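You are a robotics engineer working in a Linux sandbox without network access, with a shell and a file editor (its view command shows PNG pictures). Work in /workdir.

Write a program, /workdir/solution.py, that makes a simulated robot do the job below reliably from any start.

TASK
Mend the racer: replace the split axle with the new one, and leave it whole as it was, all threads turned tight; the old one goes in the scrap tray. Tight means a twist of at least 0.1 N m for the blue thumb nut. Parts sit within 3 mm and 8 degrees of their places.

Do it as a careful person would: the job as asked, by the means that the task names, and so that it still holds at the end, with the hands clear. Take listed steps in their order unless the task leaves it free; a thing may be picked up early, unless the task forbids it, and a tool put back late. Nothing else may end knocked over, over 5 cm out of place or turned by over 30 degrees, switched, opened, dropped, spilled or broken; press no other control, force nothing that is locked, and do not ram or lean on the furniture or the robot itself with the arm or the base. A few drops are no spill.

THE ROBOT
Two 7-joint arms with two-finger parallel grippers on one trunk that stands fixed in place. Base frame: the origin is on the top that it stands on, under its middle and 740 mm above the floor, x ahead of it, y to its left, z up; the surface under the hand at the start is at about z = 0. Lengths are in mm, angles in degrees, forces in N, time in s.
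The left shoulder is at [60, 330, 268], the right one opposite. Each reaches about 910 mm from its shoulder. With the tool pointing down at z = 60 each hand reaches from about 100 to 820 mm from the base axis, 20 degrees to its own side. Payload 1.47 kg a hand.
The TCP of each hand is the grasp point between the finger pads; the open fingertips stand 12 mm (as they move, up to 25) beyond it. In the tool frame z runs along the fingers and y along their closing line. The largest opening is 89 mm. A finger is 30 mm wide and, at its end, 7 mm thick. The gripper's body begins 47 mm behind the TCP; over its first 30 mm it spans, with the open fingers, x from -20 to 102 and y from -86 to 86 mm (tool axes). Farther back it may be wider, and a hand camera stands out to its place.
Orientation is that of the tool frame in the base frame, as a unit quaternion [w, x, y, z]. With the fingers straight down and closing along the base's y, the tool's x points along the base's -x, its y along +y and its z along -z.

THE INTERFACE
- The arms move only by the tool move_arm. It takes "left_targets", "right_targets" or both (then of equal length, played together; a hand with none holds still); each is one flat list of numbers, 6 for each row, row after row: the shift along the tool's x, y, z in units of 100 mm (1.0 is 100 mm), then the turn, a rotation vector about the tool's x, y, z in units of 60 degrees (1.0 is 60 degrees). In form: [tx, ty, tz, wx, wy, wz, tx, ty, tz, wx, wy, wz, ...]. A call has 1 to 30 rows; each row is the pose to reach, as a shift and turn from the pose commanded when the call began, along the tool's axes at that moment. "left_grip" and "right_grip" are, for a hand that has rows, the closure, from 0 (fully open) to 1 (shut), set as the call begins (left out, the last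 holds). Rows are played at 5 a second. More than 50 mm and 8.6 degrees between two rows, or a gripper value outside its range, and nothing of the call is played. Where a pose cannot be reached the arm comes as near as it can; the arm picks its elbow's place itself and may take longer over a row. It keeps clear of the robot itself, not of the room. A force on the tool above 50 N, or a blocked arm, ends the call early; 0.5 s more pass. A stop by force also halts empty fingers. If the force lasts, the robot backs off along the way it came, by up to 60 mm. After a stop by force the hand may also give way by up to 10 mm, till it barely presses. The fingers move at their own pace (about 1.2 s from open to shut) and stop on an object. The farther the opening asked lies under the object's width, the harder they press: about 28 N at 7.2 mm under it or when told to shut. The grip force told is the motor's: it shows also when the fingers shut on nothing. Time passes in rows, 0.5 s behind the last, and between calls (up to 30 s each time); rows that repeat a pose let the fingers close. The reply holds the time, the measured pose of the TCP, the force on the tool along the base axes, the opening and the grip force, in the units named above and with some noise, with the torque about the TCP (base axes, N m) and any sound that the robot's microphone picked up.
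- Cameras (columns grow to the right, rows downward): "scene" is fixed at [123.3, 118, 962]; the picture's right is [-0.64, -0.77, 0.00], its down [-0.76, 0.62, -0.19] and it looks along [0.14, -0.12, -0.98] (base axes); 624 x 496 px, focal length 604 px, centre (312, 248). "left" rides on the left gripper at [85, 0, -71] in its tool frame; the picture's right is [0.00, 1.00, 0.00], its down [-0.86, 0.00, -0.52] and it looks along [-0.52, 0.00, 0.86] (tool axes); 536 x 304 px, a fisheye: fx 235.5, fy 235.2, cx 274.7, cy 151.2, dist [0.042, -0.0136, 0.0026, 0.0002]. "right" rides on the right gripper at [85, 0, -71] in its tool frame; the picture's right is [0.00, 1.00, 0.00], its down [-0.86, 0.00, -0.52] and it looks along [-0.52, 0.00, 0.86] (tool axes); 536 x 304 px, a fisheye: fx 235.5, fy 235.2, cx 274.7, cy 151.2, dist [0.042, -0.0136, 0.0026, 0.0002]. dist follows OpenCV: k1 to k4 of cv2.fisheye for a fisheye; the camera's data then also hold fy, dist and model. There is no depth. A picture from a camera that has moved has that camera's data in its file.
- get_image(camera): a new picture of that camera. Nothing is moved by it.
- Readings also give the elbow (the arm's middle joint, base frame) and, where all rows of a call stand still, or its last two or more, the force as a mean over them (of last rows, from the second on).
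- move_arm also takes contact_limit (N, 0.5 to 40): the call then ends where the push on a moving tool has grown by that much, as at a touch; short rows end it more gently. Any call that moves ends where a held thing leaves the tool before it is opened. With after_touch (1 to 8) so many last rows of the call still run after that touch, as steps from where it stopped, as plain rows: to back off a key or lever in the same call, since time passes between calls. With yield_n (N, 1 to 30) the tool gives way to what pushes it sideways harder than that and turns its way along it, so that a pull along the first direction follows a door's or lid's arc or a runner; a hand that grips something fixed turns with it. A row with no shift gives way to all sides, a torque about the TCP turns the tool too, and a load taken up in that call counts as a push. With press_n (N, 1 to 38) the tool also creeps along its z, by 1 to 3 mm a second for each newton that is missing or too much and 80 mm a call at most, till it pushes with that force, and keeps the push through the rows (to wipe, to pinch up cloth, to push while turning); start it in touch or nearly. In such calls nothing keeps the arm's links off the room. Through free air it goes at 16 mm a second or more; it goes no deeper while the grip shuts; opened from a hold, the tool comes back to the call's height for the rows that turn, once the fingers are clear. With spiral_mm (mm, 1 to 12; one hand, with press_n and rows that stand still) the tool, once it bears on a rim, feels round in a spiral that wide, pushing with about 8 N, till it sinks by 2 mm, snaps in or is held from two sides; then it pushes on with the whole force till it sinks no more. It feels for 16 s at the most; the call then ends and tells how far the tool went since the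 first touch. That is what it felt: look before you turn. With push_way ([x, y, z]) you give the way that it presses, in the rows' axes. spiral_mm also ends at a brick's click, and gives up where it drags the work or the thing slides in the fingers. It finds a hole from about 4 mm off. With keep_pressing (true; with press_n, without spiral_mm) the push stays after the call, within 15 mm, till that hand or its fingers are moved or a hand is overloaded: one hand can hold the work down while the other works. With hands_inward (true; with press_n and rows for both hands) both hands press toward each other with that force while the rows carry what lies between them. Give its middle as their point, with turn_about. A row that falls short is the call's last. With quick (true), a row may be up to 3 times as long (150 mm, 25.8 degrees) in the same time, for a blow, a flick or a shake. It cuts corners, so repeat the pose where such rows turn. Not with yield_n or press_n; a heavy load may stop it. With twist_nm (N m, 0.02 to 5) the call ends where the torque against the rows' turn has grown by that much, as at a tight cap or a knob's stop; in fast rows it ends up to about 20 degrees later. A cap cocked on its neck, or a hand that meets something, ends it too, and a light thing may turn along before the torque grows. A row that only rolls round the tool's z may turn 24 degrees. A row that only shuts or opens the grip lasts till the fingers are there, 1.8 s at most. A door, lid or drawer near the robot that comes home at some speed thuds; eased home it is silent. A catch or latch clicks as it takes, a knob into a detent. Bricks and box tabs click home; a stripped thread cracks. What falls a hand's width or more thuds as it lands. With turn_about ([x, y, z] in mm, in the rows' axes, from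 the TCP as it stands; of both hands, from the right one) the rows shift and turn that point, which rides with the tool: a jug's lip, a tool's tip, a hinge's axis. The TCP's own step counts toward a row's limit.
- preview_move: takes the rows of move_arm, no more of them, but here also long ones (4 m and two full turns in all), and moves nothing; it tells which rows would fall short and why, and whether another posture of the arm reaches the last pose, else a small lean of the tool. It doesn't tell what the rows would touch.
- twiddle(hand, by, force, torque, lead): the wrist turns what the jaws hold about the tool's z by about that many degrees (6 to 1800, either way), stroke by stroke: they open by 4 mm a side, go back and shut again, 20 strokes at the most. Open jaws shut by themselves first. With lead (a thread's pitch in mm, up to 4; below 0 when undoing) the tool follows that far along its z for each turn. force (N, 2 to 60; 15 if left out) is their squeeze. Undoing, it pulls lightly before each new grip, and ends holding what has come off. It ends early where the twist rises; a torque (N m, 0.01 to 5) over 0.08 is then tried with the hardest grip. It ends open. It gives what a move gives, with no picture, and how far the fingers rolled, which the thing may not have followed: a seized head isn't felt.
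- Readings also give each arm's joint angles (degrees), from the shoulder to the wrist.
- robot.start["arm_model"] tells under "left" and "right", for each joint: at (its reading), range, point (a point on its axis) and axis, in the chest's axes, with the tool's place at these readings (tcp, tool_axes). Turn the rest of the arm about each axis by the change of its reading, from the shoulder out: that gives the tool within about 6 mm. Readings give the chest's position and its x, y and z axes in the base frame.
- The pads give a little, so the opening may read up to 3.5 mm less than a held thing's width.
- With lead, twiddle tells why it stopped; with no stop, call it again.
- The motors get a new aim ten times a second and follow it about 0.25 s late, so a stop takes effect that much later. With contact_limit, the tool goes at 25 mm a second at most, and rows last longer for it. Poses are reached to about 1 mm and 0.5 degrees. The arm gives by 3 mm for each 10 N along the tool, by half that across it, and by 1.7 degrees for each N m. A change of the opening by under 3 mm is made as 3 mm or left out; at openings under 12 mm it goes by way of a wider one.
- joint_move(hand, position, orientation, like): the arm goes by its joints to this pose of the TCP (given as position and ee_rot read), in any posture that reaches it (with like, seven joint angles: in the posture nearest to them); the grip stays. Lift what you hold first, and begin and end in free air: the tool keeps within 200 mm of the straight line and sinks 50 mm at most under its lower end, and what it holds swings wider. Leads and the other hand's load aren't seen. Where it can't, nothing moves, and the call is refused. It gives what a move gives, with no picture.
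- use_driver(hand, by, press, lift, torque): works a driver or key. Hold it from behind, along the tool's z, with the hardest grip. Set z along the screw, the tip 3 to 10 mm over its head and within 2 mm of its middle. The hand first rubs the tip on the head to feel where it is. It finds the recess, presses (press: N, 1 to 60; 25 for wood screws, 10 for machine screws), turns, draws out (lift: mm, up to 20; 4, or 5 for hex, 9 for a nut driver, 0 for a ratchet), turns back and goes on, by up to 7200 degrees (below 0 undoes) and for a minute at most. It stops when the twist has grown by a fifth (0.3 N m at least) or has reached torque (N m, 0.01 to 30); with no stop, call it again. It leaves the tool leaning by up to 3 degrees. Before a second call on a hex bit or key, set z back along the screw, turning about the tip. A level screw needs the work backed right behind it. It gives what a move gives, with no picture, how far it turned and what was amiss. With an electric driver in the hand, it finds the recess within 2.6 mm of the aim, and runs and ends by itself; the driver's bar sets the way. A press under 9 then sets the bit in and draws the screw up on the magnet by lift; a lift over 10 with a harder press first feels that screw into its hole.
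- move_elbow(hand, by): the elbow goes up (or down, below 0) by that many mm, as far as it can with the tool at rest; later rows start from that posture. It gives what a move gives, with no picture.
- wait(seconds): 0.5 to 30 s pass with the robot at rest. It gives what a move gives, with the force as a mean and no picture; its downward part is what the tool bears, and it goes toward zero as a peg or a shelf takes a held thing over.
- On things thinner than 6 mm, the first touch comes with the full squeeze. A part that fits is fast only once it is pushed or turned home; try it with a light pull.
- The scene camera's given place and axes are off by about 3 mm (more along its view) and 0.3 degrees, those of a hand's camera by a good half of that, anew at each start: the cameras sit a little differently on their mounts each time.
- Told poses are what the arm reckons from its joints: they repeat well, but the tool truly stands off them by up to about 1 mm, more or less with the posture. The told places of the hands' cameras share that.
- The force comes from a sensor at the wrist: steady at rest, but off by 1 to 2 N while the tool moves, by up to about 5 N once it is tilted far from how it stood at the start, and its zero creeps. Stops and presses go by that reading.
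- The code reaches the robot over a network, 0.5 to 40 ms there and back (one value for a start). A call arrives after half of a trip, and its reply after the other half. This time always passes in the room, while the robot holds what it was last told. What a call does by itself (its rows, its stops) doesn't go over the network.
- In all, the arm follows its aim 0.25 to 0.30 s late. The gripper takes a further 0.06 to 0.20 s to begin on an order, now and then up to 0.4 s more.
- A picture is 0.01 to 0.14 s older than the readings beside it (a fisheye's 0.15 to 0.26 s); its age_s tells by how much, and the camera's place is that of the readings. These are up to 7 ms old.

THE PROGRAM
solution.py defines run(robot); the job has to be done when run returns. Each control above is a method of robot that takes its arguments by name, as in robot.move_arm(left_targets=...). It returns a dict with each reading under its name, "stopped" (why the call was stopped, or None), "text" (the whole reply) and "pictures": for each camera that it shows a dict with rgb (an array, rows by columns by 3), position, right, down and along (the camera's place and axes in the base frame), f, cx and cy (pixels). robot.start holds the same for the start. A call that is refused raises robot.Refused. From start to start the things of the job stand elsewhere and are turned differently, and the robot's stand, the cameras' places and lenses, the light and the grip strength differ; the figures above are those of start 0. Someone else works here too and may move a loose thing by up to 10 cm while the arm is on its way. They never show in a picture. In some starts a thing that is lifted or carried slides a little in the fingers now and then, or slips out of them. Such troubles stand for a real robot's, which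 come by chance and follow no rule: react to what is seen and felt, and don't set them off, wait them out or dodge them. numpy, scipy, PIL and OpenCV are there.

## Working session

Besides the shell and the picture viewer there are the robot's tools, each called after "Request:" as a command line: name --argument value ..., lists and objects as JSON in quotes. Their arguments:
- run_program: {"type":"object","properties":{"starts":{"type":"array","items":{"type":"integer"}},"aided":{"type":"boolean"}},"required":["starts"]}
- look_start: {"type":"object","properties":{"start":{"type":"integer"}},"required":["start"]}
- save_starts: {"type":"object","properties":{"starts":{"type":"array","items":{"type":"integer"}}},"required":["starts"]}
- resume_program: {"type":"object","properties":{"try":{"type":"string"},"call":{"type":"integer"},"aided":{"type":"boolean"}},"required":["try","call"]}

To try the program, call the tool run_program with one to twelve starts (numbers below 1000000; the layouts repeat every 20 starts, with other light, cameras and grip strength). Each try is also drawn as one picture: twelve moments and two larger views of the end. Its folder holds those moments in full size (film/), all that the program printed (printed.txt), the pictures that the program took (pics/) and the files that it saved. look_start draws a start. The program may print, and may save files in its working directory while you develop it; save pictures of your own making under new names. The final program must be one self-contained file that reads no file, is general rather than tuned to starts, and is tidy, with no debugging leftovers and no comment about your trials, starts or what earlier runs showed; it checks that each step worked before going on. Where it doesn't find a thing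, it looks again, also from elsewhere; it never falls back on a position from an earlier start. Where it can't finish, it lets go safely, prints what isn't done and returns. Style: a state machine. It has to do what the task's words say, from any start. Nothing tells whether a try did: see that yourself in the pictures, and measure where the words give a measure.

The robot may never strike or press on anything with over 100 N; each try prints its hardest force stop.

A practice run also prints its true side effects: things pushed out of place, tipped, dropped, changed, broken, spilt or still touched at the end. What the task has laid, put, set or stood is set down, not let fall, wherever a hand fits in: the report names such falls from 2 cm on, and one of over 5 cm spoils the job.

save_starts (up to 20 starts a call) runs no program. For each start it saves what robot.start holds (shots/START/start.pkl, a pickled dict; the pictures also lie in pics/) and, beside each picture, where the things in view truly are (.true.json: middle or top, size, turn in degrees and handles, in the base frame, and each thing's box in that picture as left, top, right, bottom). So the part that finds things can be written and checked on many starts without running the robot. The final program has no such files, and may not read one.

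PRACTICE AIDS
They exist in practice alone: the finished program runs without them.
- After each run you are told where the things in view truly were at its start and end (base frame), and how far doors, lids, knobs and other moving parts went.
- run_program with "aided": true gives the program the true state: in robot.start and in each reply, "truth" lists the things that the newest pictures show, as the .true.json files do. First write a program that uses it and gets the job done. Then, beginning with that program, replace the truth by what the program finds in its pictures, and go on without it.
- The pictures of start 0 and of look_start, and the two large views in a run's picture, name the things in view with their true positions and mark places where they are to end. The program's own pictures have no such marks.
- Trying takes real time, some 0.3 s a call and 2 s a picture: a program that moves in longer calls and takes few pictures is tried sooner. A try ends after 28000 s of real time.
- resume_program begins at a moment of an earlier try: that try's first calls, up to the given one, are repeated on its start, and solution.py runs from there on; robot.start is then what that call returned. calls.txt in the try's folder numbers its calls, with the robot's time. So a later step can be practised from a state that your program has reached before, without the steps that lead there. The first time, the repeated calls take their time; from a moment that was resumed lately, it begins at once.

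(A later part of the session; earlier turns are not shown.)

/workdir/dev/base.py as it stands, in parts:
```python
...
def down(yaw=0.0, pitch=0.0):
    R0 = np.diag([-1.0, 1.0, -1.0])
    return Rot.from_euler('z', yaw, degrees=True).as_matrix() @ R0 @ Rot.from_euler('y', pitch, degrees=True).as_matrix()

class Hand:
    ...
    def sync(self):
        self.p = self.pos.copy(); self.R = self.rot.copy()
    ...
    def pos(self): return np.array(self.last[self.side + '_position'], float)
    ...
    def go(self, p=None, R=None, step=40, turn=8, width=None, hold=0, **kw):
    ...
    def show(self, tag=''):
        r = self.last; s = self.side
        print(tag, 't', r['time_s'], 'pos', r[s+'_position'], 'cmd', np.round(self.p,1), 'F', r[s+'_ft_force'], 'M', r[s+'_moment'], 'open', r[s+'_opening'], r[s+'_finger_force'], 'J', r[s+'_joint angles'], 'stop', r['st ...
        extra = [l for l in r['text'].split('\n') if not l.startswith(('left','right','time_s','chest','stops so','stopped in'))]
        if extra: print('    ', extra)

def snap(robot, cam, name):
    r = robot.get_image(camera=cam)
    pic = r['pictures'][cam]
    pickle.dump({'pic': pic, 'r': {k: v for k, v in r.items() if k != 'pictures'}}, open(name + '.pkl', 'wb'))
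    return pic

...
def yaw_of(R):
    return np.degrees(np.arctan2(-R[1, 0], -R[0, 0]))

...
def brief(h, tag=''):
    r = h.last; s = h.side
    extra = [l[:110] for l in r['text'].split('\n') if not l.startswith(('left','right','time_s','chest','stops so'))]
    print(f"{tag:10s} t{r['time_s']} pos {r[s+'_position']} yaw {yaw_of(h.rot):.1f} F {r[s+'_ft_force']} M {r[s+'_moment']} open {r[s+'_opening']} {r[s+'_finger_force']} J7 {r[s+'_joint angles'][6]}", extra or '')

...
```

```bash
cd /workdir
cat > dev/x7.py <<'EOF'
def tr(robot, name):
    r = robot.get_image(camera='scene')
    return [(t['centre'], t['yaw'], t['tilt']) for t in r['truth'] if name in t['name']]

def seat(h, z_end, limit=7, step=1.5, verbose=False):
    h.go(hold=2); f0 = h.force
    log = []
    for k in range(45):
        f = h.force - f0
        lat = np.where(np.abs(f[:2]) > 0.8, f[:2], 0)
        if f[2] > limit and (h.pos[2] < z_end + 1 or np.linalg.norm(f[:2]) < 1.0): break
        d = np.clip(0.2 * lat, -1, 1)
        dz = -min(step, max(-0.5, (limit + 2 - f[2]) * 0.3))
        h.go(h.p + [d[0], d[1], dz], hold=2)
        log.append(f"{h.pos[2]:.1f}:{np.round(h.force - f0, 0).astype(int).tolist()}")
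        if h.last['stopped']: break
    if verbose: print('   ', ' '.join(log).replace(', ', ','))
    return len(log)

def builtin(h, kind):
    if kind == 'yield': h.go(hold=19, press_n=7, yield_n=1.5)
    else: h.go(hold=4, press_n=7, spiral_mm=4)
    h.sync()
    print('   ', [l[:200] for l in h.last['text'].split('\n') if not l.startswith(('left','right','time_s','chest','stops so'))])

def trial(h, name, p, ztouch, zend, offs):
    for kind, off in offs:
        t0 = h.last['time_s']
        h.go([h.p[0], h.p[1], ztouch + 8], step=6); h.go([p[0] + off[0], p[1] + off[1], ztouch + 8], down(-90)); h.go([p[0] + off[0], p[1] + off[1], ztouch + 1])
        if kind == 'own': seat(h, zend, verbose=True)
        else: builtin(h, kind)
        print(name, kind, off, 'end', h.pos, round(yaw_of(h.rot), 1), 'F', h.force, 'dt', round(h.last['time_s'] - t0), 'want z', zend)
        h.go(h.p + [0, 0, 1])

def run(robot):
    h = Hand(robot, 'right')
    h.go([280, -91.5, 110], down(-90), width=89)
    h.go([280, -91.5, 38], step=10); h.go(width=64, hold=2)
    h.go(h.p + [0, 0, 85], step=10); h.go([345, 205, 120]); h.go([345, 205, 50]); h.go([345, 205, 25], step=2, contact_limit=3)
    h.go(width=84, hold=1); h.go(h.p + [0, 0, 80])
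    h.go([324, -290, 120], down(-57), width=89); h.go([324, -290, 36], step=10, contact_limit=4)
    h.go(width=50, hold=2); brief(h, 'new grip'); snap(robot, 'right', 'a5')
    h.go(h.p + [0, 0, 85]); h.go([280, -91, 120], down(-90)); h.go([280, -91, 70])
    trial(h, 'axle', (280, -91), 60, 38.5, [('own', (0, 3)), ('own', (2.5, -3)), ('yield', (0, 3)), ('yield', (2.5, -3)), ('own', (0, 0))])
    print(tr(robot, 'new'))
    h.go(width=89, hold=1); h.go(h.p + [0, 0, 80])
    h.go([401, -40, 107], width=70); h.go([401, -40, 32], step=10); h.go(width=43, hold=2)
    h.go(h.p + [0, 0, 80]); h.go([280, -35, 110])
    trial(h, 'body', (280, -35), 96, 62, [('own', (0, 2.5)), ('own', (2.5, -1)), ('yield', (0, 2.5)), ('yield', (2.5, -1)), ('spiral', (3, 3)), ('own', (0, 0))])
    print(tr(robot, 'body'))
    h.go(width=70, hold=1); h.go(h.p + [0, 0, 50])
    h.go([368, -189, 107]); h.go([368, -189, 33], step=10); h.go(width=45, hold=2)
    h.go(h.p + [0, 0, 75]); h.go([280, -118, 105])
    trial(h, 'wing', (280, -118), 94, 78.5, [('own', (0, 2.5)), ('own', (2.5, -1)), ('yield', (0, 2.5)), ('yield', (2.5, -1)), ('own', (0, 0))])
    print(tr(robot, 'wing'))
    h.go(width=70, hold=1); h.go(h.p + [0, 0, 50])
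    h.go([350, 110, 125], width=40); h.go([350, 110, 36], step=15); h.go(width=15, hold=2); h.go(h.p + [0, 0, 90]); h.go([280, 4, 110])
    trial(h, 'nut', (280, 4.5), 95, 91, [('own', (0, 2)), ('own', (3, 0)), ('yield', (0, 2)), ('yield', (3, 0)), ('spiral', (3, 3)), ('own', (0, 0))])
    print(tr(robot, 'nut'))
EOF
cat dev/base.py dev/x7.py > solution.py
```

```text
(no output)
```

Request:
resume_program --try "005_start0" --call 153 --aided true

```text
start 0: the program ran to its end; ended at 608 s after 286 calls; force stops 0; side effects: rc nut is still touched; picture: runs/008_start0/film.png
truly, at the start (base frame, mm): narrow axle middle [280.0, 28.0, 29.0], turned -90.0 degrees; new axle middle [324.0, -290.0, 26.0], turned -57.0 degrees; green racer body middle [280.0, -16.0, 54.0], turned -90.0 degrees; white racer wing middle [280.0, -96.0, 62.0], turned -90.0 degrees; blue thumb nut middle [280.0, 4.0, 63.0], turned -90.0 degrees; blue thumb nut middle [280.0, -74.0, 68.0], turned -90.0 degrees; split axle middle [280.0, -92.0, 29.0], turned -90.0 degrees; scrap tray top [345.0, 205.0, 12.0], turned -90.0 degrees; racer leaflet middle [601.0, -99.0, 133.0], turned -95.0 degrees; scrap tray middle [345.0, 205.0, 23.0], turned -90.0 degrees; racer repair kit board middle [325.0, -30.0, 14.0], turned -90.0 degrees; racer chassis middle [280.0, -30.0, 44.0], turned -90.0 degrees; red t-shirt middle [433.0, 451.0, 32.0], its own corners (two of the hem, then the upper outer ends) [[354.0, 447.0, 1.0], [426.0, 456.0, 1.0], [482.0, 353.0, 1.0], [378.0, 528.0, 1.0]], the middle of its top edge [516.0, 430.0, 5.0], 20% lying open
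truly, at the end (base frame, mm): narrow axle middle [281.0, 32.0, 33.0], turned -90.0 degrees; new axle middle [279.0, -88.0, 30.0], turned -90.0 degrees; green racer body middle [280.0, -13.0, 57.0], turned -90.0 degrees; white racer wing middle [280.0, -93.0, 63.0], turned -91.0 degrees; blue thumb nut middle [280.0, 6.0, 74.0], turned 168.0 degrees; blue thumb nut middle [350.0, 59.0, 15.0], turned 169.0 degrees; split axle middle [344.0, 199.0, 30.0], turned -90.0 degrees; scrap tray top [345.0, 205.0, 12.0], turned -90.0 degrees; racer chassis middle [280.0, -27.0, 47.0], turned -90.0 degrees; racer repair kit board middle [325.0, -30.0, 14.0], turned -90.0 degrees; scrap tray middle [345.0, 205.0, 23.0], turned -90.0 degrees; red t-shirt middle [433.0, 451.0, 32.0], its own corners (two of the hem, then the upper outer ends) [[354.0, 447.0, 1.0], [426.0, 456.0, 1.0], [482.0, 353.0, 1.0], [378.0, 528.0, 1.0]], the middle of its top edge [516.0, 430.0, 5.0], 20% lying open; racer leaflet middle [601.0, -99.0, 133.0], turned -95.0 degrees
 [-1.4, -2.3, -31.5]', 'stopped in row 5 (right hand): it sank and bears again, or is held from two sides; the commanded pose is now the measured one']
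body spiral (3, 3) end [280.7 -36.2  61.2] -91.0 F [-0.9  0.3  0.6] dt 8 want z 62
    95.6:[0,0,0] 94.1:[0,0,1] 92.3:[0,0,1] 91.4:[0,-2,3] 88.9:[-1,-1,0] 87.8:[-1,0,0] 86.4:[0,0,1] 85.4:[0,0,0] 83.8:[0,0,1] 82.3:[0,0,0] 81.1:[0,0,1] 78.6:[0,0,0] 77.4:[0,0,0] 76.2:[0,0,0] 74.9:[0,0,0] 73.4:[0,0,0] 71.3:[-1,-2,0] 70.1:[0,-1,1] 68.7:[0,0,0] 67.2:[0,0,0] 65.6:[0,0,1] 64.1:[0,0,0] 62.7:[0,0,0] 61.3:[-1,0,1] 61.0:[-1,0,3] 60.8:[-1,-2,6] 60.4:[-1,-2,8]
body own (0, 0) end [280.3 -36.3  60.4] -90.0 F [-0.1 -1.2  6.8] dt 36 want z 62
[([280.0, -15.0, 54.0], -90.0, 0)]
    93.8:[0,0,0] 93.6:[0,-1,4] 93.4:[-1,-2,6] 93.2:[0,-2,8] 93.2:[0,-1,8] 93.1:[0,1,7] 92.8:[-1,-2,10] 92.8:[0,0,8]
wing own (0, 2.5) end [ 282.2 -115.3   92.8] -90.0 F [0.6 1.2 7.2] dt 13 want z 78.5
    93.4:[0,0,0] 93.2:[0,1,2] 92.9:[-1,-1,7] 92.9:[-1,-1,8] 92.9:[0,1,6] 92.7:[0,0,8]
wing own (2.5, -1) end [ 283.3 -118.1   92.7] -90.0 F [0.4 0.5 7.9] dt 12 want z 78.5
    []
wing yield (0, 2.5) end [ 281.3 -115.5   89.5] -89.9 F [ 0.1 -1.7  6.2] dt 7 want z 78.5
    []
wing yield (2.5, -1) end [ 281.4 -119.4   78.5] -89.8 F [0.  1.1 6.2] dt 7 want z 78.5
    89.7:[0,0,0] 88.6:[0,0,0] 87.6:[0,0,0] 85.2:[0,0,0] 84.3:[0,0,-1] 83.3:[0,0,0] 81.3:[0,0,0] 79.9:[0,0,0] 78.6:[-1,-1,3] 78.5:[0,0,4] 78.4:[-1,-1,7]
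wing own (0, 0) end [ 279.6 -118.8   78.4] -89.9 F [-0.8 -0.3  6.9] dt 17 want z 78.5
[([280.0, -96.0, 62.0], -90.0, 0)]
    91.2:[0,1,3] 91.2:[0,1,4] 91.1:[0,0,7] 91.1:[0,-1,9]
nut own (0, 2) end [280.1   6.3  91.1] -90.0 F [-0.1 -0.7  9. ] dt 8 want z 91
    91.0:[0,0,3] 91.0:[0,-1,5] 91.0:[-1,-2,7]
nut own (3, 0) end [282.7   4.   91. ] -90.0 F [-0.5 -1.2  7.3] dt 7 want z 91
    []
nut yield (0, 2) end [280.1   6.4  91. ] -90.0 F [1.1 0.3 7. ] dt 7 want z 91
    []
nut yield (3, 0) end [282.7   3.4  90.8] -89.8 F [ 0.9 -0.1  7.1] dt 7 want z 91
    ['the right tool went since the first touch: [-3.4, -3.7, -2.6]', 'stopped in row 5 (right hand): it sank and bears again, or is held from two sides; the commanded pose is now the measured one']
nut spiral (3, 3) end [279.3   2.7  88.2] -90.2 F [0.8 0.5 0.3] dt 16 want z 91
    94.2:[0,0,0] 92.9:[0,0,0] 92.0:[0,0,2] 92.0:[0,-1,4] 91.9:[-1,-2,7] 91.9:[0,-1,9]
nut own (0, 0) end [279.8   5.1  91.9] -90.3 F [ 0.1 -0.3  6.5] dt 11 want z 91
[([280.0, 6.0, 74.0], 168.0, 2), ([350.0, 59.0, 15.0], 169.0, 0)]
```

```bash
cd /workdir; D=$(ls -d runs/* | tail -1); cut -c1-480 $D/printed.txt | head -36
```

```text
new grip   t264.4 pos [323.3, -290.1, 36.6] yaw -57.0 F [-0.8, -0.1, 3.4] M [0.0, 0.06, 0.03] open 69.4 28.4 J7 -75.2 
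    59.6:[0,0,0] 58.3:[0,0,0] 57.3:[0,0,0] 55.1:[1,0,0] 53.6:[0,0,0] 52.3:[0,1,0] 51.4:[-1,-1,4] 51.3:[-2,-2,7] 51.3:[-1,-1,6] 51.2:[-2,-2,9] 51.2:[0,0,8]
axle own (0, 3) end [280.3 -87.1  51.2] -89.9 F [-0.2 -0.2  6.8] dt 16 want z 38.5
    59.6:[0,0,0] 58.5:[-1,0,0] 56.9:[0,0,0] 55.3:[-1,1,0] 54.1:[-1,0,0] 52.3:[-1,0,0] 51.3:[0,1,0] 48.9:[-1,0,0] 47.6:[0,0,0] 46.8:[-1,1,0] 45.1:[-1,3,1] 43.2:[-1,2,0] 42.0:[0,0,0] 40.3:[0,0,0] 39.4:[0,0,0] 38.2:[-1,0,2] 38.1:[-3,-2,8]
axle own (2.5, -3) end [281.5 -91.3  38.1] -89.8 F [-2.  -2.5  6.6] dt 24 want z 38.5
    []
axle yield (0, 3) end [277.8 -91.8  38.1] -90.0 F [2.  2.  1.5] dt 8 want z 38.5
    []
axle yield (2.5, -3) end [281.3 -92.7  38.2] -90.0 F [-0.3  0.4  7.4] dt 8 want z 38.5
    56.6:[0,0,0] 54.3:[0,0,0] 53.2:[0,1,0] 52.2:[0,0,0] 50.6:[0,0,0] 48.3:[0,0,0] 47.0:[0,0,0] 45.7:[0,0,0] 44.4:[0,0,0] 42.2:[0,0,0] 41.0:[0,1,0] 40.0:[0,1,0] 38.2:[0,1,1] 38.1:[-1,-1,7] 38.0:[-1,-1,9]
axle own (0, 0) end [279. -92.  38.] -90.0 F [-1.  -0.8  8. ] dt 22 want z 38.5
[([279.0, -92.0, 29.0], -90.0, 4)]
    93.1:[1,0,2] 92.9:[0,0,6] 92.8:[0,0,8]
body own (0, 2.5) end [279.7 -33.   92.8] -90.2 F [0.  0.2 6.7] dt 7 want z 62
    92.3:[0,0,0] 89.9:[-1,0,0] 88.7:[-1,0,0] 87.6:[0,0,0] 86.1:[-1,0,0] 85.0:[0,0,0] 83.3:[-1,0,0] 81.9:[-1,0,0] 80.5:[-1,0,0] 78.3:[0,0,0] 77.0:[0,0,0] 75.6:[0,0,0] 74.0:[0,0,0] 72.8:[0,0,0] 71.2:[0,0,0] 69.7:[0,0,0] 67.9:[0,0,0] 66.7:[0,0,0] 65.1:[0,0,0] 63.5:[0,0,0] 62.2:[0,0,0] 60.7:[0,0,1] 60.5:[-1,0,3] 60.4:[-1,-2,9]
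body own (2.5, -1) end [281.  -36.9  60.4] -90.1 F [-0.7 -1.3  8.2] dt 31 want z 62
    []
body yield (0, 2.5) end [279.7 -32.6  90.5] -90.4 F [-0.1  1.7  5. ] dt 8 want z 62
    []
body yield (2.5, -1) end [282.9 -36.7  91.1] -89.6 F [-0.5  0.4  7.5] dt 7 want z 62
    ['the right tool went since the first touch: [-1.4, -2.3, -31.5]', 'stopped in row 5 (right hand): it sank and bears again, or is held from two sides; the commanded pose is now the measured one']
body spiral (3, 3) end [280.7 -36.2  61.2] -91.0 F [-0.9  0.3  0.6] dt 8 want z 62
    95.6:[0,0,0] 94.1:[0,0,1] 92.3:[0,0,1] 91.4:[0,-2,3] 88.9:[-1,-1,0] 87.8:[-1,0,0] 86.4:[0,0,1] 85.4:[0,0,0] 83.8:[0,0,1] 82.3:[0,0,0] 81.1:[0,0,1] 78.6:[0,0,0] 77.4:[0,0,0] 76.2:[0,0,0] 74.9:[0,0,0] 73.4:[0,0,0] 71.3:[-1,-2,0] 70.1:[0,-1,1] 68.7:[0,0,0] 67.2:[0,0,0] 65.6:[0,0,1] 64.1:[0,0,0] 62.7:[0,0,0] 61.3:[-1,0,1] 61.0:[-1,0,3] 60.8:[-1,-2,6] 60.4:[-1,-2,8]
body own (0, 0) end [280.3 -36.3  60.4] -90.0 F [-0.1 -1.2  6.8] dt 36 want z 62
[([280.0, -15.0, 54.0], -90.0, 0)]
    93.8:[0,0,0] 93.6:[0,-1,4] 93.4:[-1,-2,6] 93.2:[0,-2,8] 93.2:[0,-1,8] 93.1:[0,1,7] 92.8:[-1,-2,10] 92.8:[0,0,8]
wing own (0, 2.5) end [ 282.2 -115.3   92.8] -90.0 F [0.6 1.2 7.2] dt 13 want z 78.5
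    93.4:[0,0,0] 93.2:[0,1,2] 92.9:[-1,-1,7] 92.9:[-1,-1,8] 92.9:[0,1,6] 92.7:[0,0,8]
wing own (2.5, -1) end [ 283.3 -118.1   92.7] -90.0 F [0.4 0.5 7.9] dt 12 want z 78.5
    []
wing yield (0, 2.5) end [ 281.3 -115.5   89.5] -89.9 F [ 0.1 -1.7  6.2] dt 7 want z 78.5
    []
wing yield (2.5, -1) end [ 281.4 -119.4   78.5] -89.8 F [0.  1.1 6.2] dt 7 want z 78.5
    89.7:[0,0,0] 88.6:[0,0,0] 87.6:[0,0,0] 85.2:[0,0,0] 84.3:[0,0,-1] 83.3:[0,0,0] 81.3:[0,0,0] 79.9:[0,0,0] 78.6:[-1,-1,3] 78.5:[0,0,4] 78.4:[-1,-1,7]
wing own (0, 0) end [ 279.6 -118.8   78.4] -89.9 F [-0.8 -0.3  6.9] dt 17 want z 78.5
[([280.0, -96.0, 62.0], -90.0, 0)]
```

```bash
cd /workdir
cat >> dev/base.py <<'EOF'

def thing(robot, name):
    r = robot.get_image(camera='scene')
    c = [t for t in r['truth'] if t['name'] == name and 'centre' in t]
    return c[0] if c else None
EOF
cat > dev/x8.py <<'EOF'
def T(r, name):
    c = [t for t in r['truth'] if t['name'] == name and 'centre' in t]
    return c[0] if c else None
def look(robot, name):
    r = robot.get_image(camera='right')
    pickle.dump({'pic': r['pictures']['right'], 'r': {k: v for k, v in r.items() if k != 'pictures'}}, open(name + '.pkl', 'wb'))
    return r
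def run(robot):
    h = Hand(robot, 'right'); l = Hand(robot, 'left')
    l.go([l.p[0], l.p[1], 340]); l.go([330, 330, 340], down())
    c = np.array(T(robot.start, 'split axle')['centre']) + [0, 62, -29]
    h.go([c[0] + 40, h.p[1], 330]); h.go(c + [40, 0, 200], down(0), hold=1); look(robot, 'high')
    h.go(c + [0, -5, 115], down(0), hold=1); look(robot, 'c0')
    h.go(c + [0, -25, 115], down(-90), hold=1); look(robot, 'c1')
    h.go(c + [0, -5, 115], down(-180), hold=1); look(robot, 'c2')
    h.go(c + [0, 15, 115], down(-260), hold=1); look(robot, 'c3'); h.show('c3')
    h.go(c + [60, -100, 150], down(-170)); h.go(c + [60, -230, 150], down(-90), hold=1); r = look(robot, 'zone')
    a = T(r, 'new axle'); print('zone', a and (a['centre'], a['yaw']))
    for k in range(3):
        yaw = (a['yaw'] + 200) % 180 - 200
        h.go([a['centre'][0], a['centre'][1], 110], down(yaw), width=89, hold=1); r = look(robot, f'hover{k}'); b = T(r, 'new axle'); print('hover', b and (b['centre'], b['yaw']))
        if b and np.linalg.norm(np.subtract(a['centre'], b['centre'])) > 2: a = b; continue
        h.go([a['centre'][0], a['centre'][1], 36], step=10, contact_limit=4); brief(h, 'down')
        h.go(width=50, hold=2); brief(h, 'grip'); r = look(robot, f'grip{k}'); b = T(r, 'new axle'); print('grip', b and (b['centre'], b['yaw']))
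        if h.opening > 65: break
        h.go(h.p + [0, 0, 80], width=89); a = thing(robot, 'new axle') or a
    h.go(h.p + [0, 0, 60]); brief(h, 'lift')
    for k in range(6):
        h.go(c + ([110, -180, 70] if k % 2 else [110, 60, 70]), down(-90), step=25, hold=1); r = look(robot, f'carry{k}'); b = T(r, 'new axle')
        print('carry', r['time_s'], h.opening, b and (np.round(b['centre'] - h.pos, 1), b['centre'], b['yaw'], b['tilt']), h.last['stopped'], [x for x in h.last['text'].split('\n') if 'sound' in x or 'heard' in x])
    h.go(h.p * [1, 1, 0] + [0, 0, 30], step=3, contact_limit=3); h.go(width=89); h.go(h.p + [0, 0, 70]); look(robot, 'end')
EOF
cat dev/base.py dev/x8.py > solution.py
```

```text
(no output)
```

Request:
run_program --starts '[1,2,3,4,6,7,8,9,13,15,16,18]' --aided true

```text
start 1: the program crashed; ended at 35 s after 24 calls; force stops 0; side effects: rc chassis tipped; rc chassis was pushed out of place; rc rear is still touched; rc wing is still touched; picture: runs/009_start1/film.png
truly, at the start (base frame, mm): narrow axle middle [230.0, -22.0, 29.0], turned -90.0 degrees; new axle middle [243.0, -323.0, 26.0], turned -139.0 degrees; green racer body middle [230.0, -66.0, 54.0], turned -90.0 degrees; white racer wing middle [230.0, -146.0, 62.0], turned -90.0 degrees; blue thumb nut middle [230.0, -46.0, 63.0], turned -90.0 degrees; blue thumb nut middle [230.0, -124.0, 68.0], turned -90.0 degrees; split axle middle [230.0, -142.0, 29.0], turned -90.0 degrees; scrap tray top [295.0, 155.0, 12.0], turned -90.0 degrees; scrap tray middle [295.0, 155.0, 23.0], turned -90.0 degrees; racer leaflet middle [548.0, -94.0, 133.0], turned -93.0 degrees; red t-shirt middle [383.0, 401.0, 32.0], its own corners (two of the hem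, then the upper outer ends) [[304.0, 397.0, 1.0], [376.0, 406.0, 1.0], [432.0, 303.0, 1.0], [328.0, 478.0, 1.0]], the middle of its top edge [466.0, 380.0, 5.0], 20% lying open; racer repair kit board middle [275.0, -80.0, 14.0], turned -90.0 degrees; racer chassis middle [230.0, -80.0, 44.0], turned -90.0 degrees
truly, at the end (base frame, mm): narrow axle middle [247.0, 149.0, 43.0], turned -85.0 degrees; new axle middle [340.0, -22.0, 58.0], turned -89.0 degrees; green racer body middle [266.0, 107.0, 58.0], turned -86.0 degrees; white racer wing middle [278.0, 28.0, 67.0], turned -85.0 degrees; blue thumb nut middle [272.0, 128.0, 63.0], turned -86.0 degrees; blue thumb nut middle [281.0, 51.0, 70.0], turned -86.0 degrees; split axle middle [254.0, 30.0, 47.0], turned -85.0 degrees; scrap tray top [300.0, 324.0, 12.0], turned -89.0 degrees; racer repair kit board middle [283.0, 91.0, 14.0], turned -89.0 degrees; racer chassis middle [260.0, 93.0, 53.0], turned -86.0 degrees; racer leaflet middle [548.0, -94.0, 133.0], turned -93.0 degrees; scrap tray middle [300.0, 324.0, 23.0], turned -89.0 degrees; red t-shirt middle [382.0, 446.0, 33.0], its own corners (two of the hem, then the upper outer ends) [[299.0, 432.0, 2.0], [377.0, 441.0, 4.0], [423.0, 365.0, 1.0], [328.0, 485.0, 1.0]], the middle of its top edge [468.0, 414.0, 9.0], 17% lying open
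c3 t 17.0 pos [230.2, -65.0, 115.3] cmd [230. -65. 115.] F [-0.1, -0.3, 0.1] M [0.05, -0.03, 0.01] open 88.9 0.0 J [33.5, -21.6, 25.1, 156.9, 12.9, 43.7, 127.6] stop None
zone ([243.0, -323.0, 26.0], -139.0)
hover ([243.0, -323.0, 26.0], -139.0)
down       t29.3 pos [242.4, -323.7, 36.1] yaw -138.8 F [0.0, -0.1, 0.1] M [0.02, -0.01, 0.01] open 88.9 0.0 J7 2.1 
grip       t31.0 pos [242.3, -323.5, 37.1] yaw -138.9 F [-0.8, -0.3, 3.9] M [0.0, -0.05, 0.0] open 69.5 27.9 J7 2.1 
grip ([243.0, -322.0, 26.0], -139.0)
lift       t32.0 pos [242.5, -323.4, 95.9] yaw -138.9 F [0.0, -0.2, -0.5] M [0.03, -0.01, 0.0] open 69.5 27.6 J7 -0.7 
Traceback (most recent call last):
  File "solution.py", line 135, in run
    print('carry', r['time_s'], h.opening, b and (np.round(b['centre'] - h.pos, 1), b['centre'], b['yaw'], b['tilt']), h.last['stopped'], [x for x in h.last['text'].split('\n') if 'sound' in x or 'heard' in x])
                   ~^^^^^^^^^^
KeyError: 'time_s'

start 2: the program crashed; ended at 39 s after 40 calls; force stops 0; side effects: none; picture: runs/009_start2/film.png
truly, at the start (base frame, mm): narrow axle middle [230.0, -122.0, 29.0], turned -90.0 degrees; new axle middle [299.0, -420.0, 26.0], turned 49.0 degrees; green racer body middle [230.0, -167.0, 54.0], turned -90.0 degrees; white racer wing middle [230.0, -247.0, 62.0], turned -90.0 degrees; blue thumb nut middle [230.0, -146.0, 63.0], turned -90.0 degrees; blue thumb nut middle [230.0, -224.0, 68.0], turned -90.0 degrees; split axle middle [230.0, -242.0, 29.0], turned -90.0 degrees; scrap tray top [295.0, 55.0, 12.0], turned -90.0 degrees; racer leaflet middle [555.0, -198.0, 133.0], turned -87.0 degrees; scrap tray middle [295.0, 55.0, 23.0], turned -90.0 degrees; racer chassis middle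 [230.0, -180.0, 44.0], turned -90.0 degrees; racer repair kit board middle [275.0, -180.0, 14.0], turned -90.0 degrees
truly, at the end (base frame, mm): narrow axle middle [227.0, -123.0, 32.0], turned -85.0 degrees; new axle middle [299.0, -420.0, 26.0], turned 49.0 degrees; green racer body middle [225.0, -167.0, 58.0], turned -84.0 degrees; white racer wing middle [231.0, -246.0, 69.0], turned -84.0 degrees; blue thumb nut middle [220.0, -146.0, 66.0], turned -84.0 degrees; blue thumb nut middle [227.0, -223.0, 74.0], turned -84.0 degrees; split axle middle [238.0, -242.0, 39.0], turned -84.0 degrees; scrap tray top [295.0, 55.0, 12.0], turned -90.0 degrees; racer chassis middle [228.0, -180.0, 49.0], turned -84.0 degrees; racer repair kit board middle [275.0, -180.0, 14.0], turned -90.0 degrees; red t-shirt middle [383.0, 301.0, 32.0], its own corners (two of the hem, then the upper outer ends) [[304.0, 296.0, 1.0], [376.0, 306.0, 1.0], [432.0, 203.0, 1.0], [328.0, 378.0, 1.0]], the middle of its top edge [466.0, 279.0, 5.0], 20% lying open; scrap tray middle [295.0, 55.0, 23.0], turned -90.0 degrees; racer leaflet middle [555.0, -198.0, 133.0], turned -87.0 degrees
c3 t 12.1 pos [230.4, -185.8, 115.1] cmd [ 230. -165.  115.] F [-0.3, -0.3, -0.3] M [0.04, -0.04, 0.0] open 88.8 0.1 J [-20.6, -83.5, 61.6, 167.1, 60.9, 89.8, 174.8] stop None
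zone ([299.0, -420.0, 26.0], 49.0)
hover ([299.0, -420.0, 26.0], 49.0)
down       t20.1 pos [230.4, -48.0, 53.1] yaw 41.6 F [0.5, -0.4, 1.2] M [-0.03, -0.05, 0.01] open 88.8 0.6 J7 149.2 ['stopped in row 4 (right hand): the force on the tool changed by as much as was asked; the commanded pose now l']
grip       t22.0 pos [231.7, -47.5, 56.7] yaw 41.4 F [1.5, -0.5, 9.0] M [-0.28, -0.13, 0.05] open 50.9 2.5 J7 149.7 
grip ([299.0, -420.0, 26.0], 49.0)
hover ([299.0, -420.0, 26.0], 49.0)
down       t26.8 pos [249.9, -156.7, 95.1] yaw -8.5 F [-0.1, -0.5, -0.3] M [0.07, -0.01, 0.0] open 88.8 0.0 J7 175.2 
grip       t28.5 pos [249.8, -156.5, 95.1] yaw -8.5 F [-0.1, -0.5, -0.1] M [0.06, -0.02, -0.01] open 49.7 0.0 J7 175.2 
grip ([299.0, -420.0, 26.0], 49.0)
hover ([299.0, -420.0, 26.0], 49.0)
down       t34.0 pos [249.9, -156.2, 95.0] yaw -8.5 F [-0.5, -0.5, 0.3] M [0.07, -0.08, 0.0] open 88.8 0.0 J7 175.3 
grip       t35.7 pos [249.9, -156.2, 95.0] yaw -8.5 F [-0.3, -0.8, 0.4] M [0.07, -0.06, 0.0] open 49.7 0.2 J7 175.3 
grip ([299.0, -420.0, 26.0], 49.0)
lift       t37.6 pos [250.3, -156.4, 235.8] yaw -8.5 F [-0.4, -0.4, -0.2] M [0.06, -0.05, -0.01] open 88.8 0.0 J7 175.2 
Traceback (most recent call last):
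  File "solution.py", line 135, in run
    print('carry', r['time_s'], h.opening, b and (np.round(b['centre'] - h.pos, 1), b['centre'], b['yaw'], b['tilt']), h.last['stopped'], [x for x in h.last['text'].split('\n') if 'sound' in x or 'heard' in x])
                   ~^^^^^^^^^^
KeyError: 'time_s'

start 3: the program crashed; ended at 35 s after 24 calls; force stops 0; side effects: rc rear is still touched; picture: runs/009_start3/film.png
truly, at the start (base frame, mm): narrow axle middle [280.0, -72.0, 29.0], turned -90.0 degrees; new axle middle [362.0, -384.0, 26.0], turned 142.0 degrees; green racer body middle [280.0, -116.0, 54.0], turned -90.0 degrees; white racer wing middle [280.0, -196.0, 62.0], turned -90.0 degrees; blue thumb nut middle [280.0, -96.0, 63.0], turned -90.0 degrees; blue thumb nut middle [280.0, -174.0, 68.0], turned -90.0 degrees; split axle middle [280.0, -192.0, 29.0], turned -90.0 degrees; scrap tray top [345.0, 105.0, 12.0], turned -90.0 degrees; racer leaflet middle [584.0, -75.0, 133.0], turned -89.0 degrees; racer chassis middle [280.0, -130.0, 44.0], turned -90.0 degrees; scrap tray middle [345.0, 105.0, 23.0], turned -90.0 degrees; racer repair kit board middle [325.0, -130.0, 14.0], turned -90.0 degrees
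truly, at the end (base frame, mm): narrow axle middle [280.0, -72.0, 29.0], turned -90.0 degrees; new axle middle [390.0, -70.0, 59.0], turned 90.0 degrees; green racer body middle [280.0, -116.0, 54.0], turned -90.0 degrees; white racer wing middle [280.0, -196.0, 62.0], turned -90.0 degrees; blue thumb nut middle [280.0, -96.0, 63.0], turned -90.0 degrees; blue thumb nut middle [280.0, -174.0, 68.0], turned -90.0 degrees; split axle middle [280.0, -192.0, 29.0], turned -90.0 degrees; scrap tray top [345.0, 105.0, 12.0], turned -90.0 degrees; racer repair kit board middle [325.0, -130.0, 14.0], turned -90.0 degrees; racer chassis middle [280.0, -130.0, 44.0], turned -90.0 degrees; racer leaflet middle [584.0, -75.0, 133.0], turned -89.0 degrees; scrap tray middle [345.0, 105.0, 23.0], turned -90.0 degrees; red t-shirt middle [433.0, 351.0, 32.0], its own corners (two of the hem, then the upper outer ends) [[354.0, 347.0, 1.0], [426.0, 356.0, 1.0], [482.0, 253.0, 1.0], [378.0, 428.0, 1.0]], the middle of its top edge [516.0, 330.0, 5.0], 20% lying open; blue plug middle [187.0, 562.0, 6.0], turned -90.0 degrees
c3 t 16.8 pos [280.0, -115.0, 114.7] cmd [ 280. -115.  115.] F [0.0, -0.3, 0.0] M [0.04, 0.0, -0.01] open 89.0 0.0 J [34.0, -21.7, 10.8, 158.5, 6.1, 43.0, 119.8] stop None
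zone ([362.0, -384.0, 26.0], 142.0)
hover ([362.0, -384.0, 26.0], 142.0)
down       t28.6 pos [361.6, -383.6, 36.2] yaw -38.2 F [0.0, -0.2, 0.0] M [0.02, 0.01, 0.0] open 89.0 0.0 J7 -110.6 
grip       t30.3 pos [361.9, -384.1, 37.1] yaw -38.2 F [-1.2, 0.0, 3.5] M [0.04, 0.08, 0.0] open 70.4 22.4 J7 -110.3 
grip ([362.0, -385.0, 26.0], 142.0)
lift       t31.3 pos [361.5, -384.1, 96.0] yaw -38.2 F [0.2, -0.4, -0.5] M [0.07, 0.03, -0.01] open 70.4 22.1 J7 -114.0 
Traceback (most recent call last):
  File "solution.py", line 135, in run
    print('carry', r['time_s'], h.opening, b and (np.round(b['centre'] - h.pos, 1), b['centre'], b['yaw'], b['tilt']), h.last['stopped'], [x for x in h.last['text'].split('\n') if 'sound' in x or 'heard' in x])
                   ~^^^^^^^^^^
KeyError: 'time_s'

start 4: the program crashed; ended at 37 s after 24 calls; force stops 0; side effects: rc rear is still touched; picture: runs/009_start4/film.png
truly, at the start (base frame, mm): narrow axle middle [230.0, -22.0, 29.0], turned -90.0 degrees; new axle middle [267.0, -354.0, 26.0], turned 171.0 degrees; green racer body middle [230.0, -66.0, 54.0], turned -90.0 degrees; white racer wing middle [230.0, -146.0, 62.0], turned -90.0 degrees; blue thumb nut middle [230.0, -46.0, 63.0], turned -90.0 degrees; blue thumb nut middle [230.0, -124.0, 68.0], turned -90.0 degrees; split axle middle [230.0, -142.0, 29.0], turned -90.0 degrees; scrap tray top [295.0, 155.0, 12.0], turned -90.0 degrees; scrap tray middle [295.0, 155.0, 23.0], turned -90.0 degrees; racer leaflet middle [540.0, -62.0, 133.0], turned -84.0 degrees; racer chassis middle [230.0, -80.0, 44.0], turned -90.0 degrees; racer repair kit board middle [275.0, -80.0, 14.0], turned -90.0 degrees; red t-shirt middle [383.0, 401.0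, 32.0], its own corners (two of the hem, then the upper outer ends) [[304.0, 397.0, 1.0], [376.0, 406.0, 1.0], [432.0, 303.0, 1.0], [328.0, 478.0, 1.0]], the middle of its top edge [466.0, 380.0, 5.0], 20% lying open
truly, at the end (base frame, mm): narrow axle middle [230.0, -22.0, 29.0], turned -90.0 degrees; new axle middle [340.0, -20.0, 58.0], turned -90.0 degrees; green racer body middle [230.0, -66.0, 54.0], turned -90.0 degrees; white racer wing middle [230.0, -146.0, 62.0], turned -90.0 degrees; blue thumb nut middle [230.0, -46.0, 63.0], turned -90.0 degrees; blue thumb nut middle [230.0, -124.0, 68.0], turned -90.0 degrees; split axle middle [230.0, -142.0, 29.0], turned -90.0 degrees; scrap tray top [295.0, 155.0, 12.0], turned -90.0 degrees; racer repair kit board middle [275.0, -80.0, 14.0], turned -90.0 degrees; racer chassis middle [230.0, -80.0, 44.0], turned -90.0 degrees; scrap tray middle [295.0, 155.0, 23.0], turned -90.0 degrees; racer leaflet middle [540.0, -62.0, 133.0], turned -84.0 degrees; red t-shirt middle [383.0, 401.0, 32.0], its own corners (two of the hem, then the upper outer ends) [[304.0, 397.0, 1.0], [376.0, 406.0, 1.0], [432.0, 303.0, 1.0], [328.0, 478.0, 1.0]], the middle of its top edge [466.0, 380.0, 5.0], 20% lying open
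c3 t 17.1 pos [230.3, -65.1, 115.1] cmd [230. -65. 115.] F [0.1, -0.1, 0.0] M [0.02, 0.02, 0.0] open 88.8 0.1 J [20.4, -24.6, 38.6, 156.4, 21.4, 45.4, 121.0] stop None
zone ([267.0, -354.0, 26.0], 171.0)
hover ([267.0, -354.0, 26.0], 171.0)
down       t30.1 pos [266.9, -354.0, 35.5] yaw 170.9 F [-0.1, -0.1, -0.1] M [0.01, -0.01, 0.0] open 88.8 0.0 J7 11.1 
grip       t31.9 pos [266.8, -353.8, 37.0] yaw 171.1 F [-1.4, 0.3, 3.7] M [0.01, 0.08, -0.01] open 69.6 27.7 J7 11.2 
grip ([267.0, -354.0, 26.0], 171.0)
lift       t32.9 pos [266.3, -354.1, 95.8] yaw 170.9 F [-0.2, -0.1, -0.3] M [0.02, -0.05, -0.01] open 69.6 27.8 J7 10.7 
Traceback (most recent call last):
  File "solution.py", line 135, in run
    print('carry', r['time_s'], h.opening, b and (np.round(b['centre'] - h.pos, 1), b['centre'], b['yaw'], b['tilt']), h.last['stopped'], [x for x in h.last['text'].split('\n') if 'sound' in x or 'heard' in x])
                   ~^^^^^^^^^^
KeyError: 'time_s'

start 6: the program crashed; ended at 41 s after 31 calls; force stops 0; side effects: rc rear is still touched; picture: runs/009_start6/film.png
truly, at the start (base frame, mm): narrow axle middle [230.0, -22.0, 29.0], turned -90.0 degrees; new axle middle [315.0, -322.0, 26.0], turned 86.0 degrees; green racer body middle [230.0, -66.0, 54.0], turned -90.0 degrees; white racer wing middle [230.0, -146.0, 62.0], turned -90.0 degrees; blue thumb nut middle [230.0, -46.0, 63.0], turned -90.0 degrees; blue thumb nut middle [230.0, -124.0, 68.0], turned -90.0 degrees; split axle middle [230.0, -142.0, 29.0], turned -90.0 degrees; scrap tray top [295.0, 155.0, 12.0], turned -90.0 degrees; scrap tray middle [295.0, 155.0, 23.0], turned -90.0 degrees; racer leaflet middle [552.0, -20.0, 133.0], turned -87.0 degrees; racer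 chassis middle [230.0, -80.0, 44.0], turned -90.0 degrees; racer repair kit board middle [275.0, -80.0, 14.0], turned -90.0 degrees; red t-shirt middle [383.0, 401.0, 32.0], its own corners (two of the hem, then the upper outer ends) [[304.0, 397.0, 1.0], [376.0, 406.0, 1.0], [432.0, 303.0, 1.0], [328.0, 478.0, 1.0]], the middle of its top edge [466.0, 380.0, 5.0], 20% lying open
truly, at the end (base frame, mm): narrow axle middle [230.0, -22.0, 29.0], turned -90.0 degrees; new axle middle [341.0, -21.0, 59.0], turned -90.0 degrees; green racer body middle [230.0, -66.0, 54.0], turned -90.0 degrees; white racer wing middle [230.0, -146.0, 62.0], turned -90.0 degrees; blue thumb nut middle [230.0, -46.0, 63.0], turned -90.0 degrees; blue thumb nut middle [230.0, -124.0, 68.0], turned -90.0 degrees; split axle middle [230.0, -142.0, 29.0], turned -90.0 degrees; scrap tray top [295.0, 155.0, 12.0], turned -90.0 degrees; racer repair kit board middle [275.0, -80.0, 14.0], turned -90.0 degrees; racer chassis middle [230.0, -80.0, 44.0], turned -90.0 degrees; scrap tray middle [295.0, 155.0, 23.0], turned -90.0 degrees; racer leaflet middle [552.0, -20.0, 133.0], turned -87.0 degrees; red t-shirt middle [383.0, 401.0, 32.0], its own corners (two of the hem, then the upper outer ends) [[304.0, 397.0, 1.0], [376.0, 406.0, 1.0], [432.0, 303.0, 1.0], [328.0, 478.0, 1.0]], the middle of its top edge [466.0, 380.0, 5.0], 20% lying open
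c3 t 16.9 pos [229.9, -64.8, 115.1] cmd [230. -65. 115.] F [0.1, -0.1, -0.1] M [0.02, 0.01, 0.0] open 88.9 0.1 J [33.6, -21.6, 24.8, 156.9, 13.3, 43.6, 127.3] stop None
zone ([315.0, -322.0, 26.0], 86.0)
hover ([315.0, -322.0, 26.0], 86.0)
down       t27.6 pos [314.7, -322.2, 35.8] yaw -94.2 F [0.0, -0.2, 0.0] M [0.03, -0.01, 0.0] open 88.9 0.0 J7 -55.4 
grip       t29.6 pos [314.7, -322.2, 35.8] yaw -94.2 F [0.0, -0.2, -0.1] M [0.02, 0.0, 0.0] open 49.9 0.2 J7 -55.4 
grip ([323.0, -231.0, 26.0], -54.0)
hover ([323.0, -231.0, 26.0], -54.0)
down       t36.1 pos [322.7, -231.0, 35.9] yaw -53.8 F [0.1, -0.1, 0.1] M [0.02, 0.02, 0.0] open 88.9 0.0 J7 -80.8 
grip       t37.9 pos [322.9, -231.0, 36.9] yaw -53.8 F [-1.0, -1.0, 3.7] M [0.01, 0.05, 0.0] open 70.4 22.7 J7 -80.7 
grip ([323.0, -232.0, 26.0], -54.0)
lift       t38.9 pos [322.8, -231.1, 95.8] yaw -53.8 F [0.3, -0.2, -0.5] M [0.03, 0.05, -0.01] open 70.0 23.2 J7 -78.8 
Traceback (most recent call last):
  File "solution.py", line 135, in run
    print('carry', r['time_s'], h.opening, b and (np.round(b['centre'] - h.pos, 1), b['centre'], b['yaw'], b['tilt']), h.last['stopped'], [x for x in h.last['text'].split('\n') if 'sound' in x or 'heard' in x])
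                   ~^^^^^^^^^^
KeyError: 'time_s'

start 7: the program crashed; ended at 37 s after 24 calls; force stops 0; side effects: race tee was pushed out of place; racer board is still touched; rc rear is still touched; picture: runs/009_start7/film.png
truly, at the start (base frame, mm): narrow axle middle [230.0, -22.0, 29.0], turned -90.0 degrees; new axle middle [228.0, -359.0, 26.0], turned -138.0 degrees; green racer body middle [230.0, -66.0, 54.0], turned -90.0 degrees; white racer wing middle [230.0, -146.0, 62.0], turned -90.0 degrees; blue thumb nut middle [230.0, -46.0, 63.0], turned -90.0 degrees; blue thumb nut middle [230.0, -124.0, 68.0], turned -90.0 degrees; split axle middle [230.0, -142.0, 29.0], turned -90.0 degrees; scrap tray top [295.0, 155.0, 12.0], turned -90.0 degrees; racer leaflet middle [546.0, -42.0, 133.0], turned -86.0 degrees; scrap tray middle [295.0, 155.0, 23.0], turned -90.0 degrees; racer chassis middle [230.0, -80.0, 44.0], turned -90.0 degrees; racer repair kit board middle [275.0, -80.0, 14.0], turned -90.0 degrees; red t-shirt middle [383.0, 401.0, 32.0], its own corners (two of the hem, then the upper outer ends) [[304.0, 397.0, 1.0], [376.0, 406.0, 1.0], [432.0, 303.0, 1.0], [328.0, 478.0, 1.0]], the middle of its top edge [466.0, 380.0, 5.0], 20% lying open
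truly, at the end (base frame, mm): narrow axle middle [284.0, 250.0, 29.0], turned -85.0 degrees; new axle middle [340.0, -24.0, 26.0], turned -90.0 degrees; green racer body middle [288.0, 206.0, 54.0], turned -85.0 degrees; white racer wing middle [296.0, 126.0, 62.0], turned -85.0 degrees; blue thumb nut middle [286.0, 226.0, 63.0], turned -85.0 degrees; blue thumb nut middle [294.0, 149.0, 68.0], turned -85.0 degrees; split axle middle [295.0, 131.0, 29.0], turned -85.0 degrees; scrap tray top [332.0, 426.0, 12.0], turned -88.0 degrees; racer repair kit board middle [334.0, 197.0, 14.0], turned -85.0 degrees; racer chassis middle [290.0, 192.0, 44.0], turned -85.0 degrees; racer leaflet middle [582.0, -29.0, 133.0], turned -85.0 degrees; scrap tray middle [332.0, 426.0, 23.0], turned -88.0 degrees; red t-shirt middle [390.0, 537.0, 36.0], its own corners (two of the hem, then the upper outer ends) [[307.0, 513.0, 10.0], [380.0, 526.0, 11.0], [453.0, 474.0, 1.0], [334.0, 530.0, 2.0]], the middle of its top edge [482.0, 514.0, 9.0], 16% lying open
c3 t 17.4 pos [230.2, -64.9, 115.1] cmd [230. -65. 115.] F [-0.2, 0.2, 0.2] M [-0.04, -0.03, 0.0] open 88.8 0.0 J [33.9, -21.5, 24.4, 156.9, 13.1, 43.7, 127.3] stop None
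zone ([228.0, -359.0, 26.0], -138.0)
hover ([228.0, -359.0, 26.0], -138.0)
down       t30.2 pos [230.2, -359.3, 36.9] yaw -137.9 F [-0.1, 0.0, 0.1] M [0.0, -0.01, 0.0] open 88.8 0.0 J7 -6.0 
grip       t32.0 pos [230.1, -359.5, 37.9] yaw -137.9 F [-0.8, 0.6, 3.9] M [-0.07, -0.02, 0.0] open 69.6 27.6 J7 -5.9 
grip ([229.0, -360.0, 26.0], -138.0)
lift       t32.8 pos [228.4, -359.2, 41.0] yaw -137.9 F [0.0, 0.3, -0.5] M [-0.05, 0.01, 0.0] open 69.6 27.9 J7 -5.9 
Traceback (most recent call last):
  File "solution.py", line 135, in run
    print('carry', r['time_s'], h.opening, b and (np.round(b['centre'] - h.pos, 1), b['centre'], b['yaw'], b['tilt']), h.last['stopped'], [x for x in h.last['text'].split('\n') if 'sound' in x or 'heard' in x])
                   ~^^^^^^^^^^
KeyError: 'time_s'

start 8: the program crashed; ended at 32 s after 24 calls; force stops 0; side effects: race tee was pushed out of place; rc rear is still touched; rc wing is still touched; picture: runs/009_start8/film.png
truly, at the start (base frame, mm): narrow axle middle [280.0, 28.0, 29.0], turned -90.0 degrees; new axle middle [290.0, -215.0, 26.0], turned -90.0 degrees; green racer body middle [280.0, -17.0, 54.0], turned -90.0 degrees; white racer wing middle [280.0, -97.0, 62.0], turned -90.0 degrees; blue thumb nut middle [280.0, 4.0, 63.0], turned -90.0 degrees; blue thumb nut middle [280.0, -74.0, 68.0], turned -90.0 degrees; split axle middle [280.0, -92.0, 29.0], turned -90.0 degrees; scrap tray top [345.0, 205.0, 12.0], turned -90.0 degrees; scrap tray middle [345.0, 205.0, 23.0], turned -90.0 degrees; red t-shirt middle [433.0, 451.0, 32.0], its own corners (two of the hem, then the upper outer ends) [[354.0, 446.0, 1.0], [426.0, 456.0, 1.0], [482.0, 353.0, 1.0], [378.0, 528.0, 1.0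]], the middle of its top edge [516.0, 429.0, 5.0], 20% lying open; racer leaflet middle [583.0, -6.0, 133.0], turned -88.0 degrees; racer chassis middle [280.0, -30.0, 44.0], turned -90.0 degrees; racer repair kit board middle [325.0, -30.0, 14.0], turned -90.0 degrees
truly, at the end (base frame, mm): narrow axle middle [344.0, 199.0, 31.0], turned -89.0 degrees; new axle middle [392.0, 29.0, 73.0], turned -89.0 degrees; green racer body middle [347.0, 155.0, 55.0], turned -89.0 degrees; white racer wing middle [349.0, 75.0, 63.0], turned -89.0 degrees; blue thumb nut middle [347.0, 176.0, 65.0], turned -89.0 degrees; blue thumb nut middle [349.0, 98.0, 69.0], turned -89.0 degrees; split axle middle [346.0, 80.0, 30.0], turned -89.0 degrees; scrap tray top [408.0, 376.0, 12.0], turned -90.0 degrees; racer chassis middle [346.0, 142.0, 46.0], turned -89.0 degrees; racer repair kit board middle [389.0, 142.0, 14.0], turned -90.0 degrees; racer leaflet middle [617.0, 5.0, 133.0], turned -90.0 degrees; scrap tray middle [408.0, 376.0, 23.0], turned -90.0 degrees; red t-shirt middle [443.0, 505.0, 33.0], its own corners (two of the hem, then the upper outer ends) [[361.0, 472.0, 2.0], [434.0, 491.0, 2.0], [523.0, 468.0, 1.0], [378.0, 534.0, 1.0]], the middle of its top edge [536.0, 500.0, 9.0], 17% lying open
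c3 t 15.4 pos [279.9, -15.2, 114.5] cmd [280. -15. 115.] F [0.1, 0.0, -0.2] M [-0.01, 0.0, 0.0] open 88.8 0.2 J [24.1, -6.8, 31.0, 143.9, 5.2, 42.3, 131.1] stop None
zone ([290.0, -215.0, 26.0], -90.0)
hover ([290.0, -215.0, 26.0], -90.0)
down       t26.0 pos [289.5, -215.0, 35.1] yaw -90.1 F [0.1, 0.2, -0.2] M [-0.03, 0.01, 0.0] open 88.8 0.0 J7 -57.0 
grip       t27.7 pos [289.8, -214.9, 37.2] yaw -90.1 F [-1.6, -1.0, 3.8] M [-0.03, 0.0, -0.01] open 69.6 28.0 J7 -56.8 
grip ([290.0, -215.0, 26.0], -90.0)
lift       t28.7 pos [289.2, -215.5, 95.0] yaw -90.2 F [-0.2, 0.1, -0.4] M [-0.02, -0.02, 0.0] open 69.6 27.7 J7 -55.4 
Traceback (most recent call last):
  File "solution.py", line 135, in run
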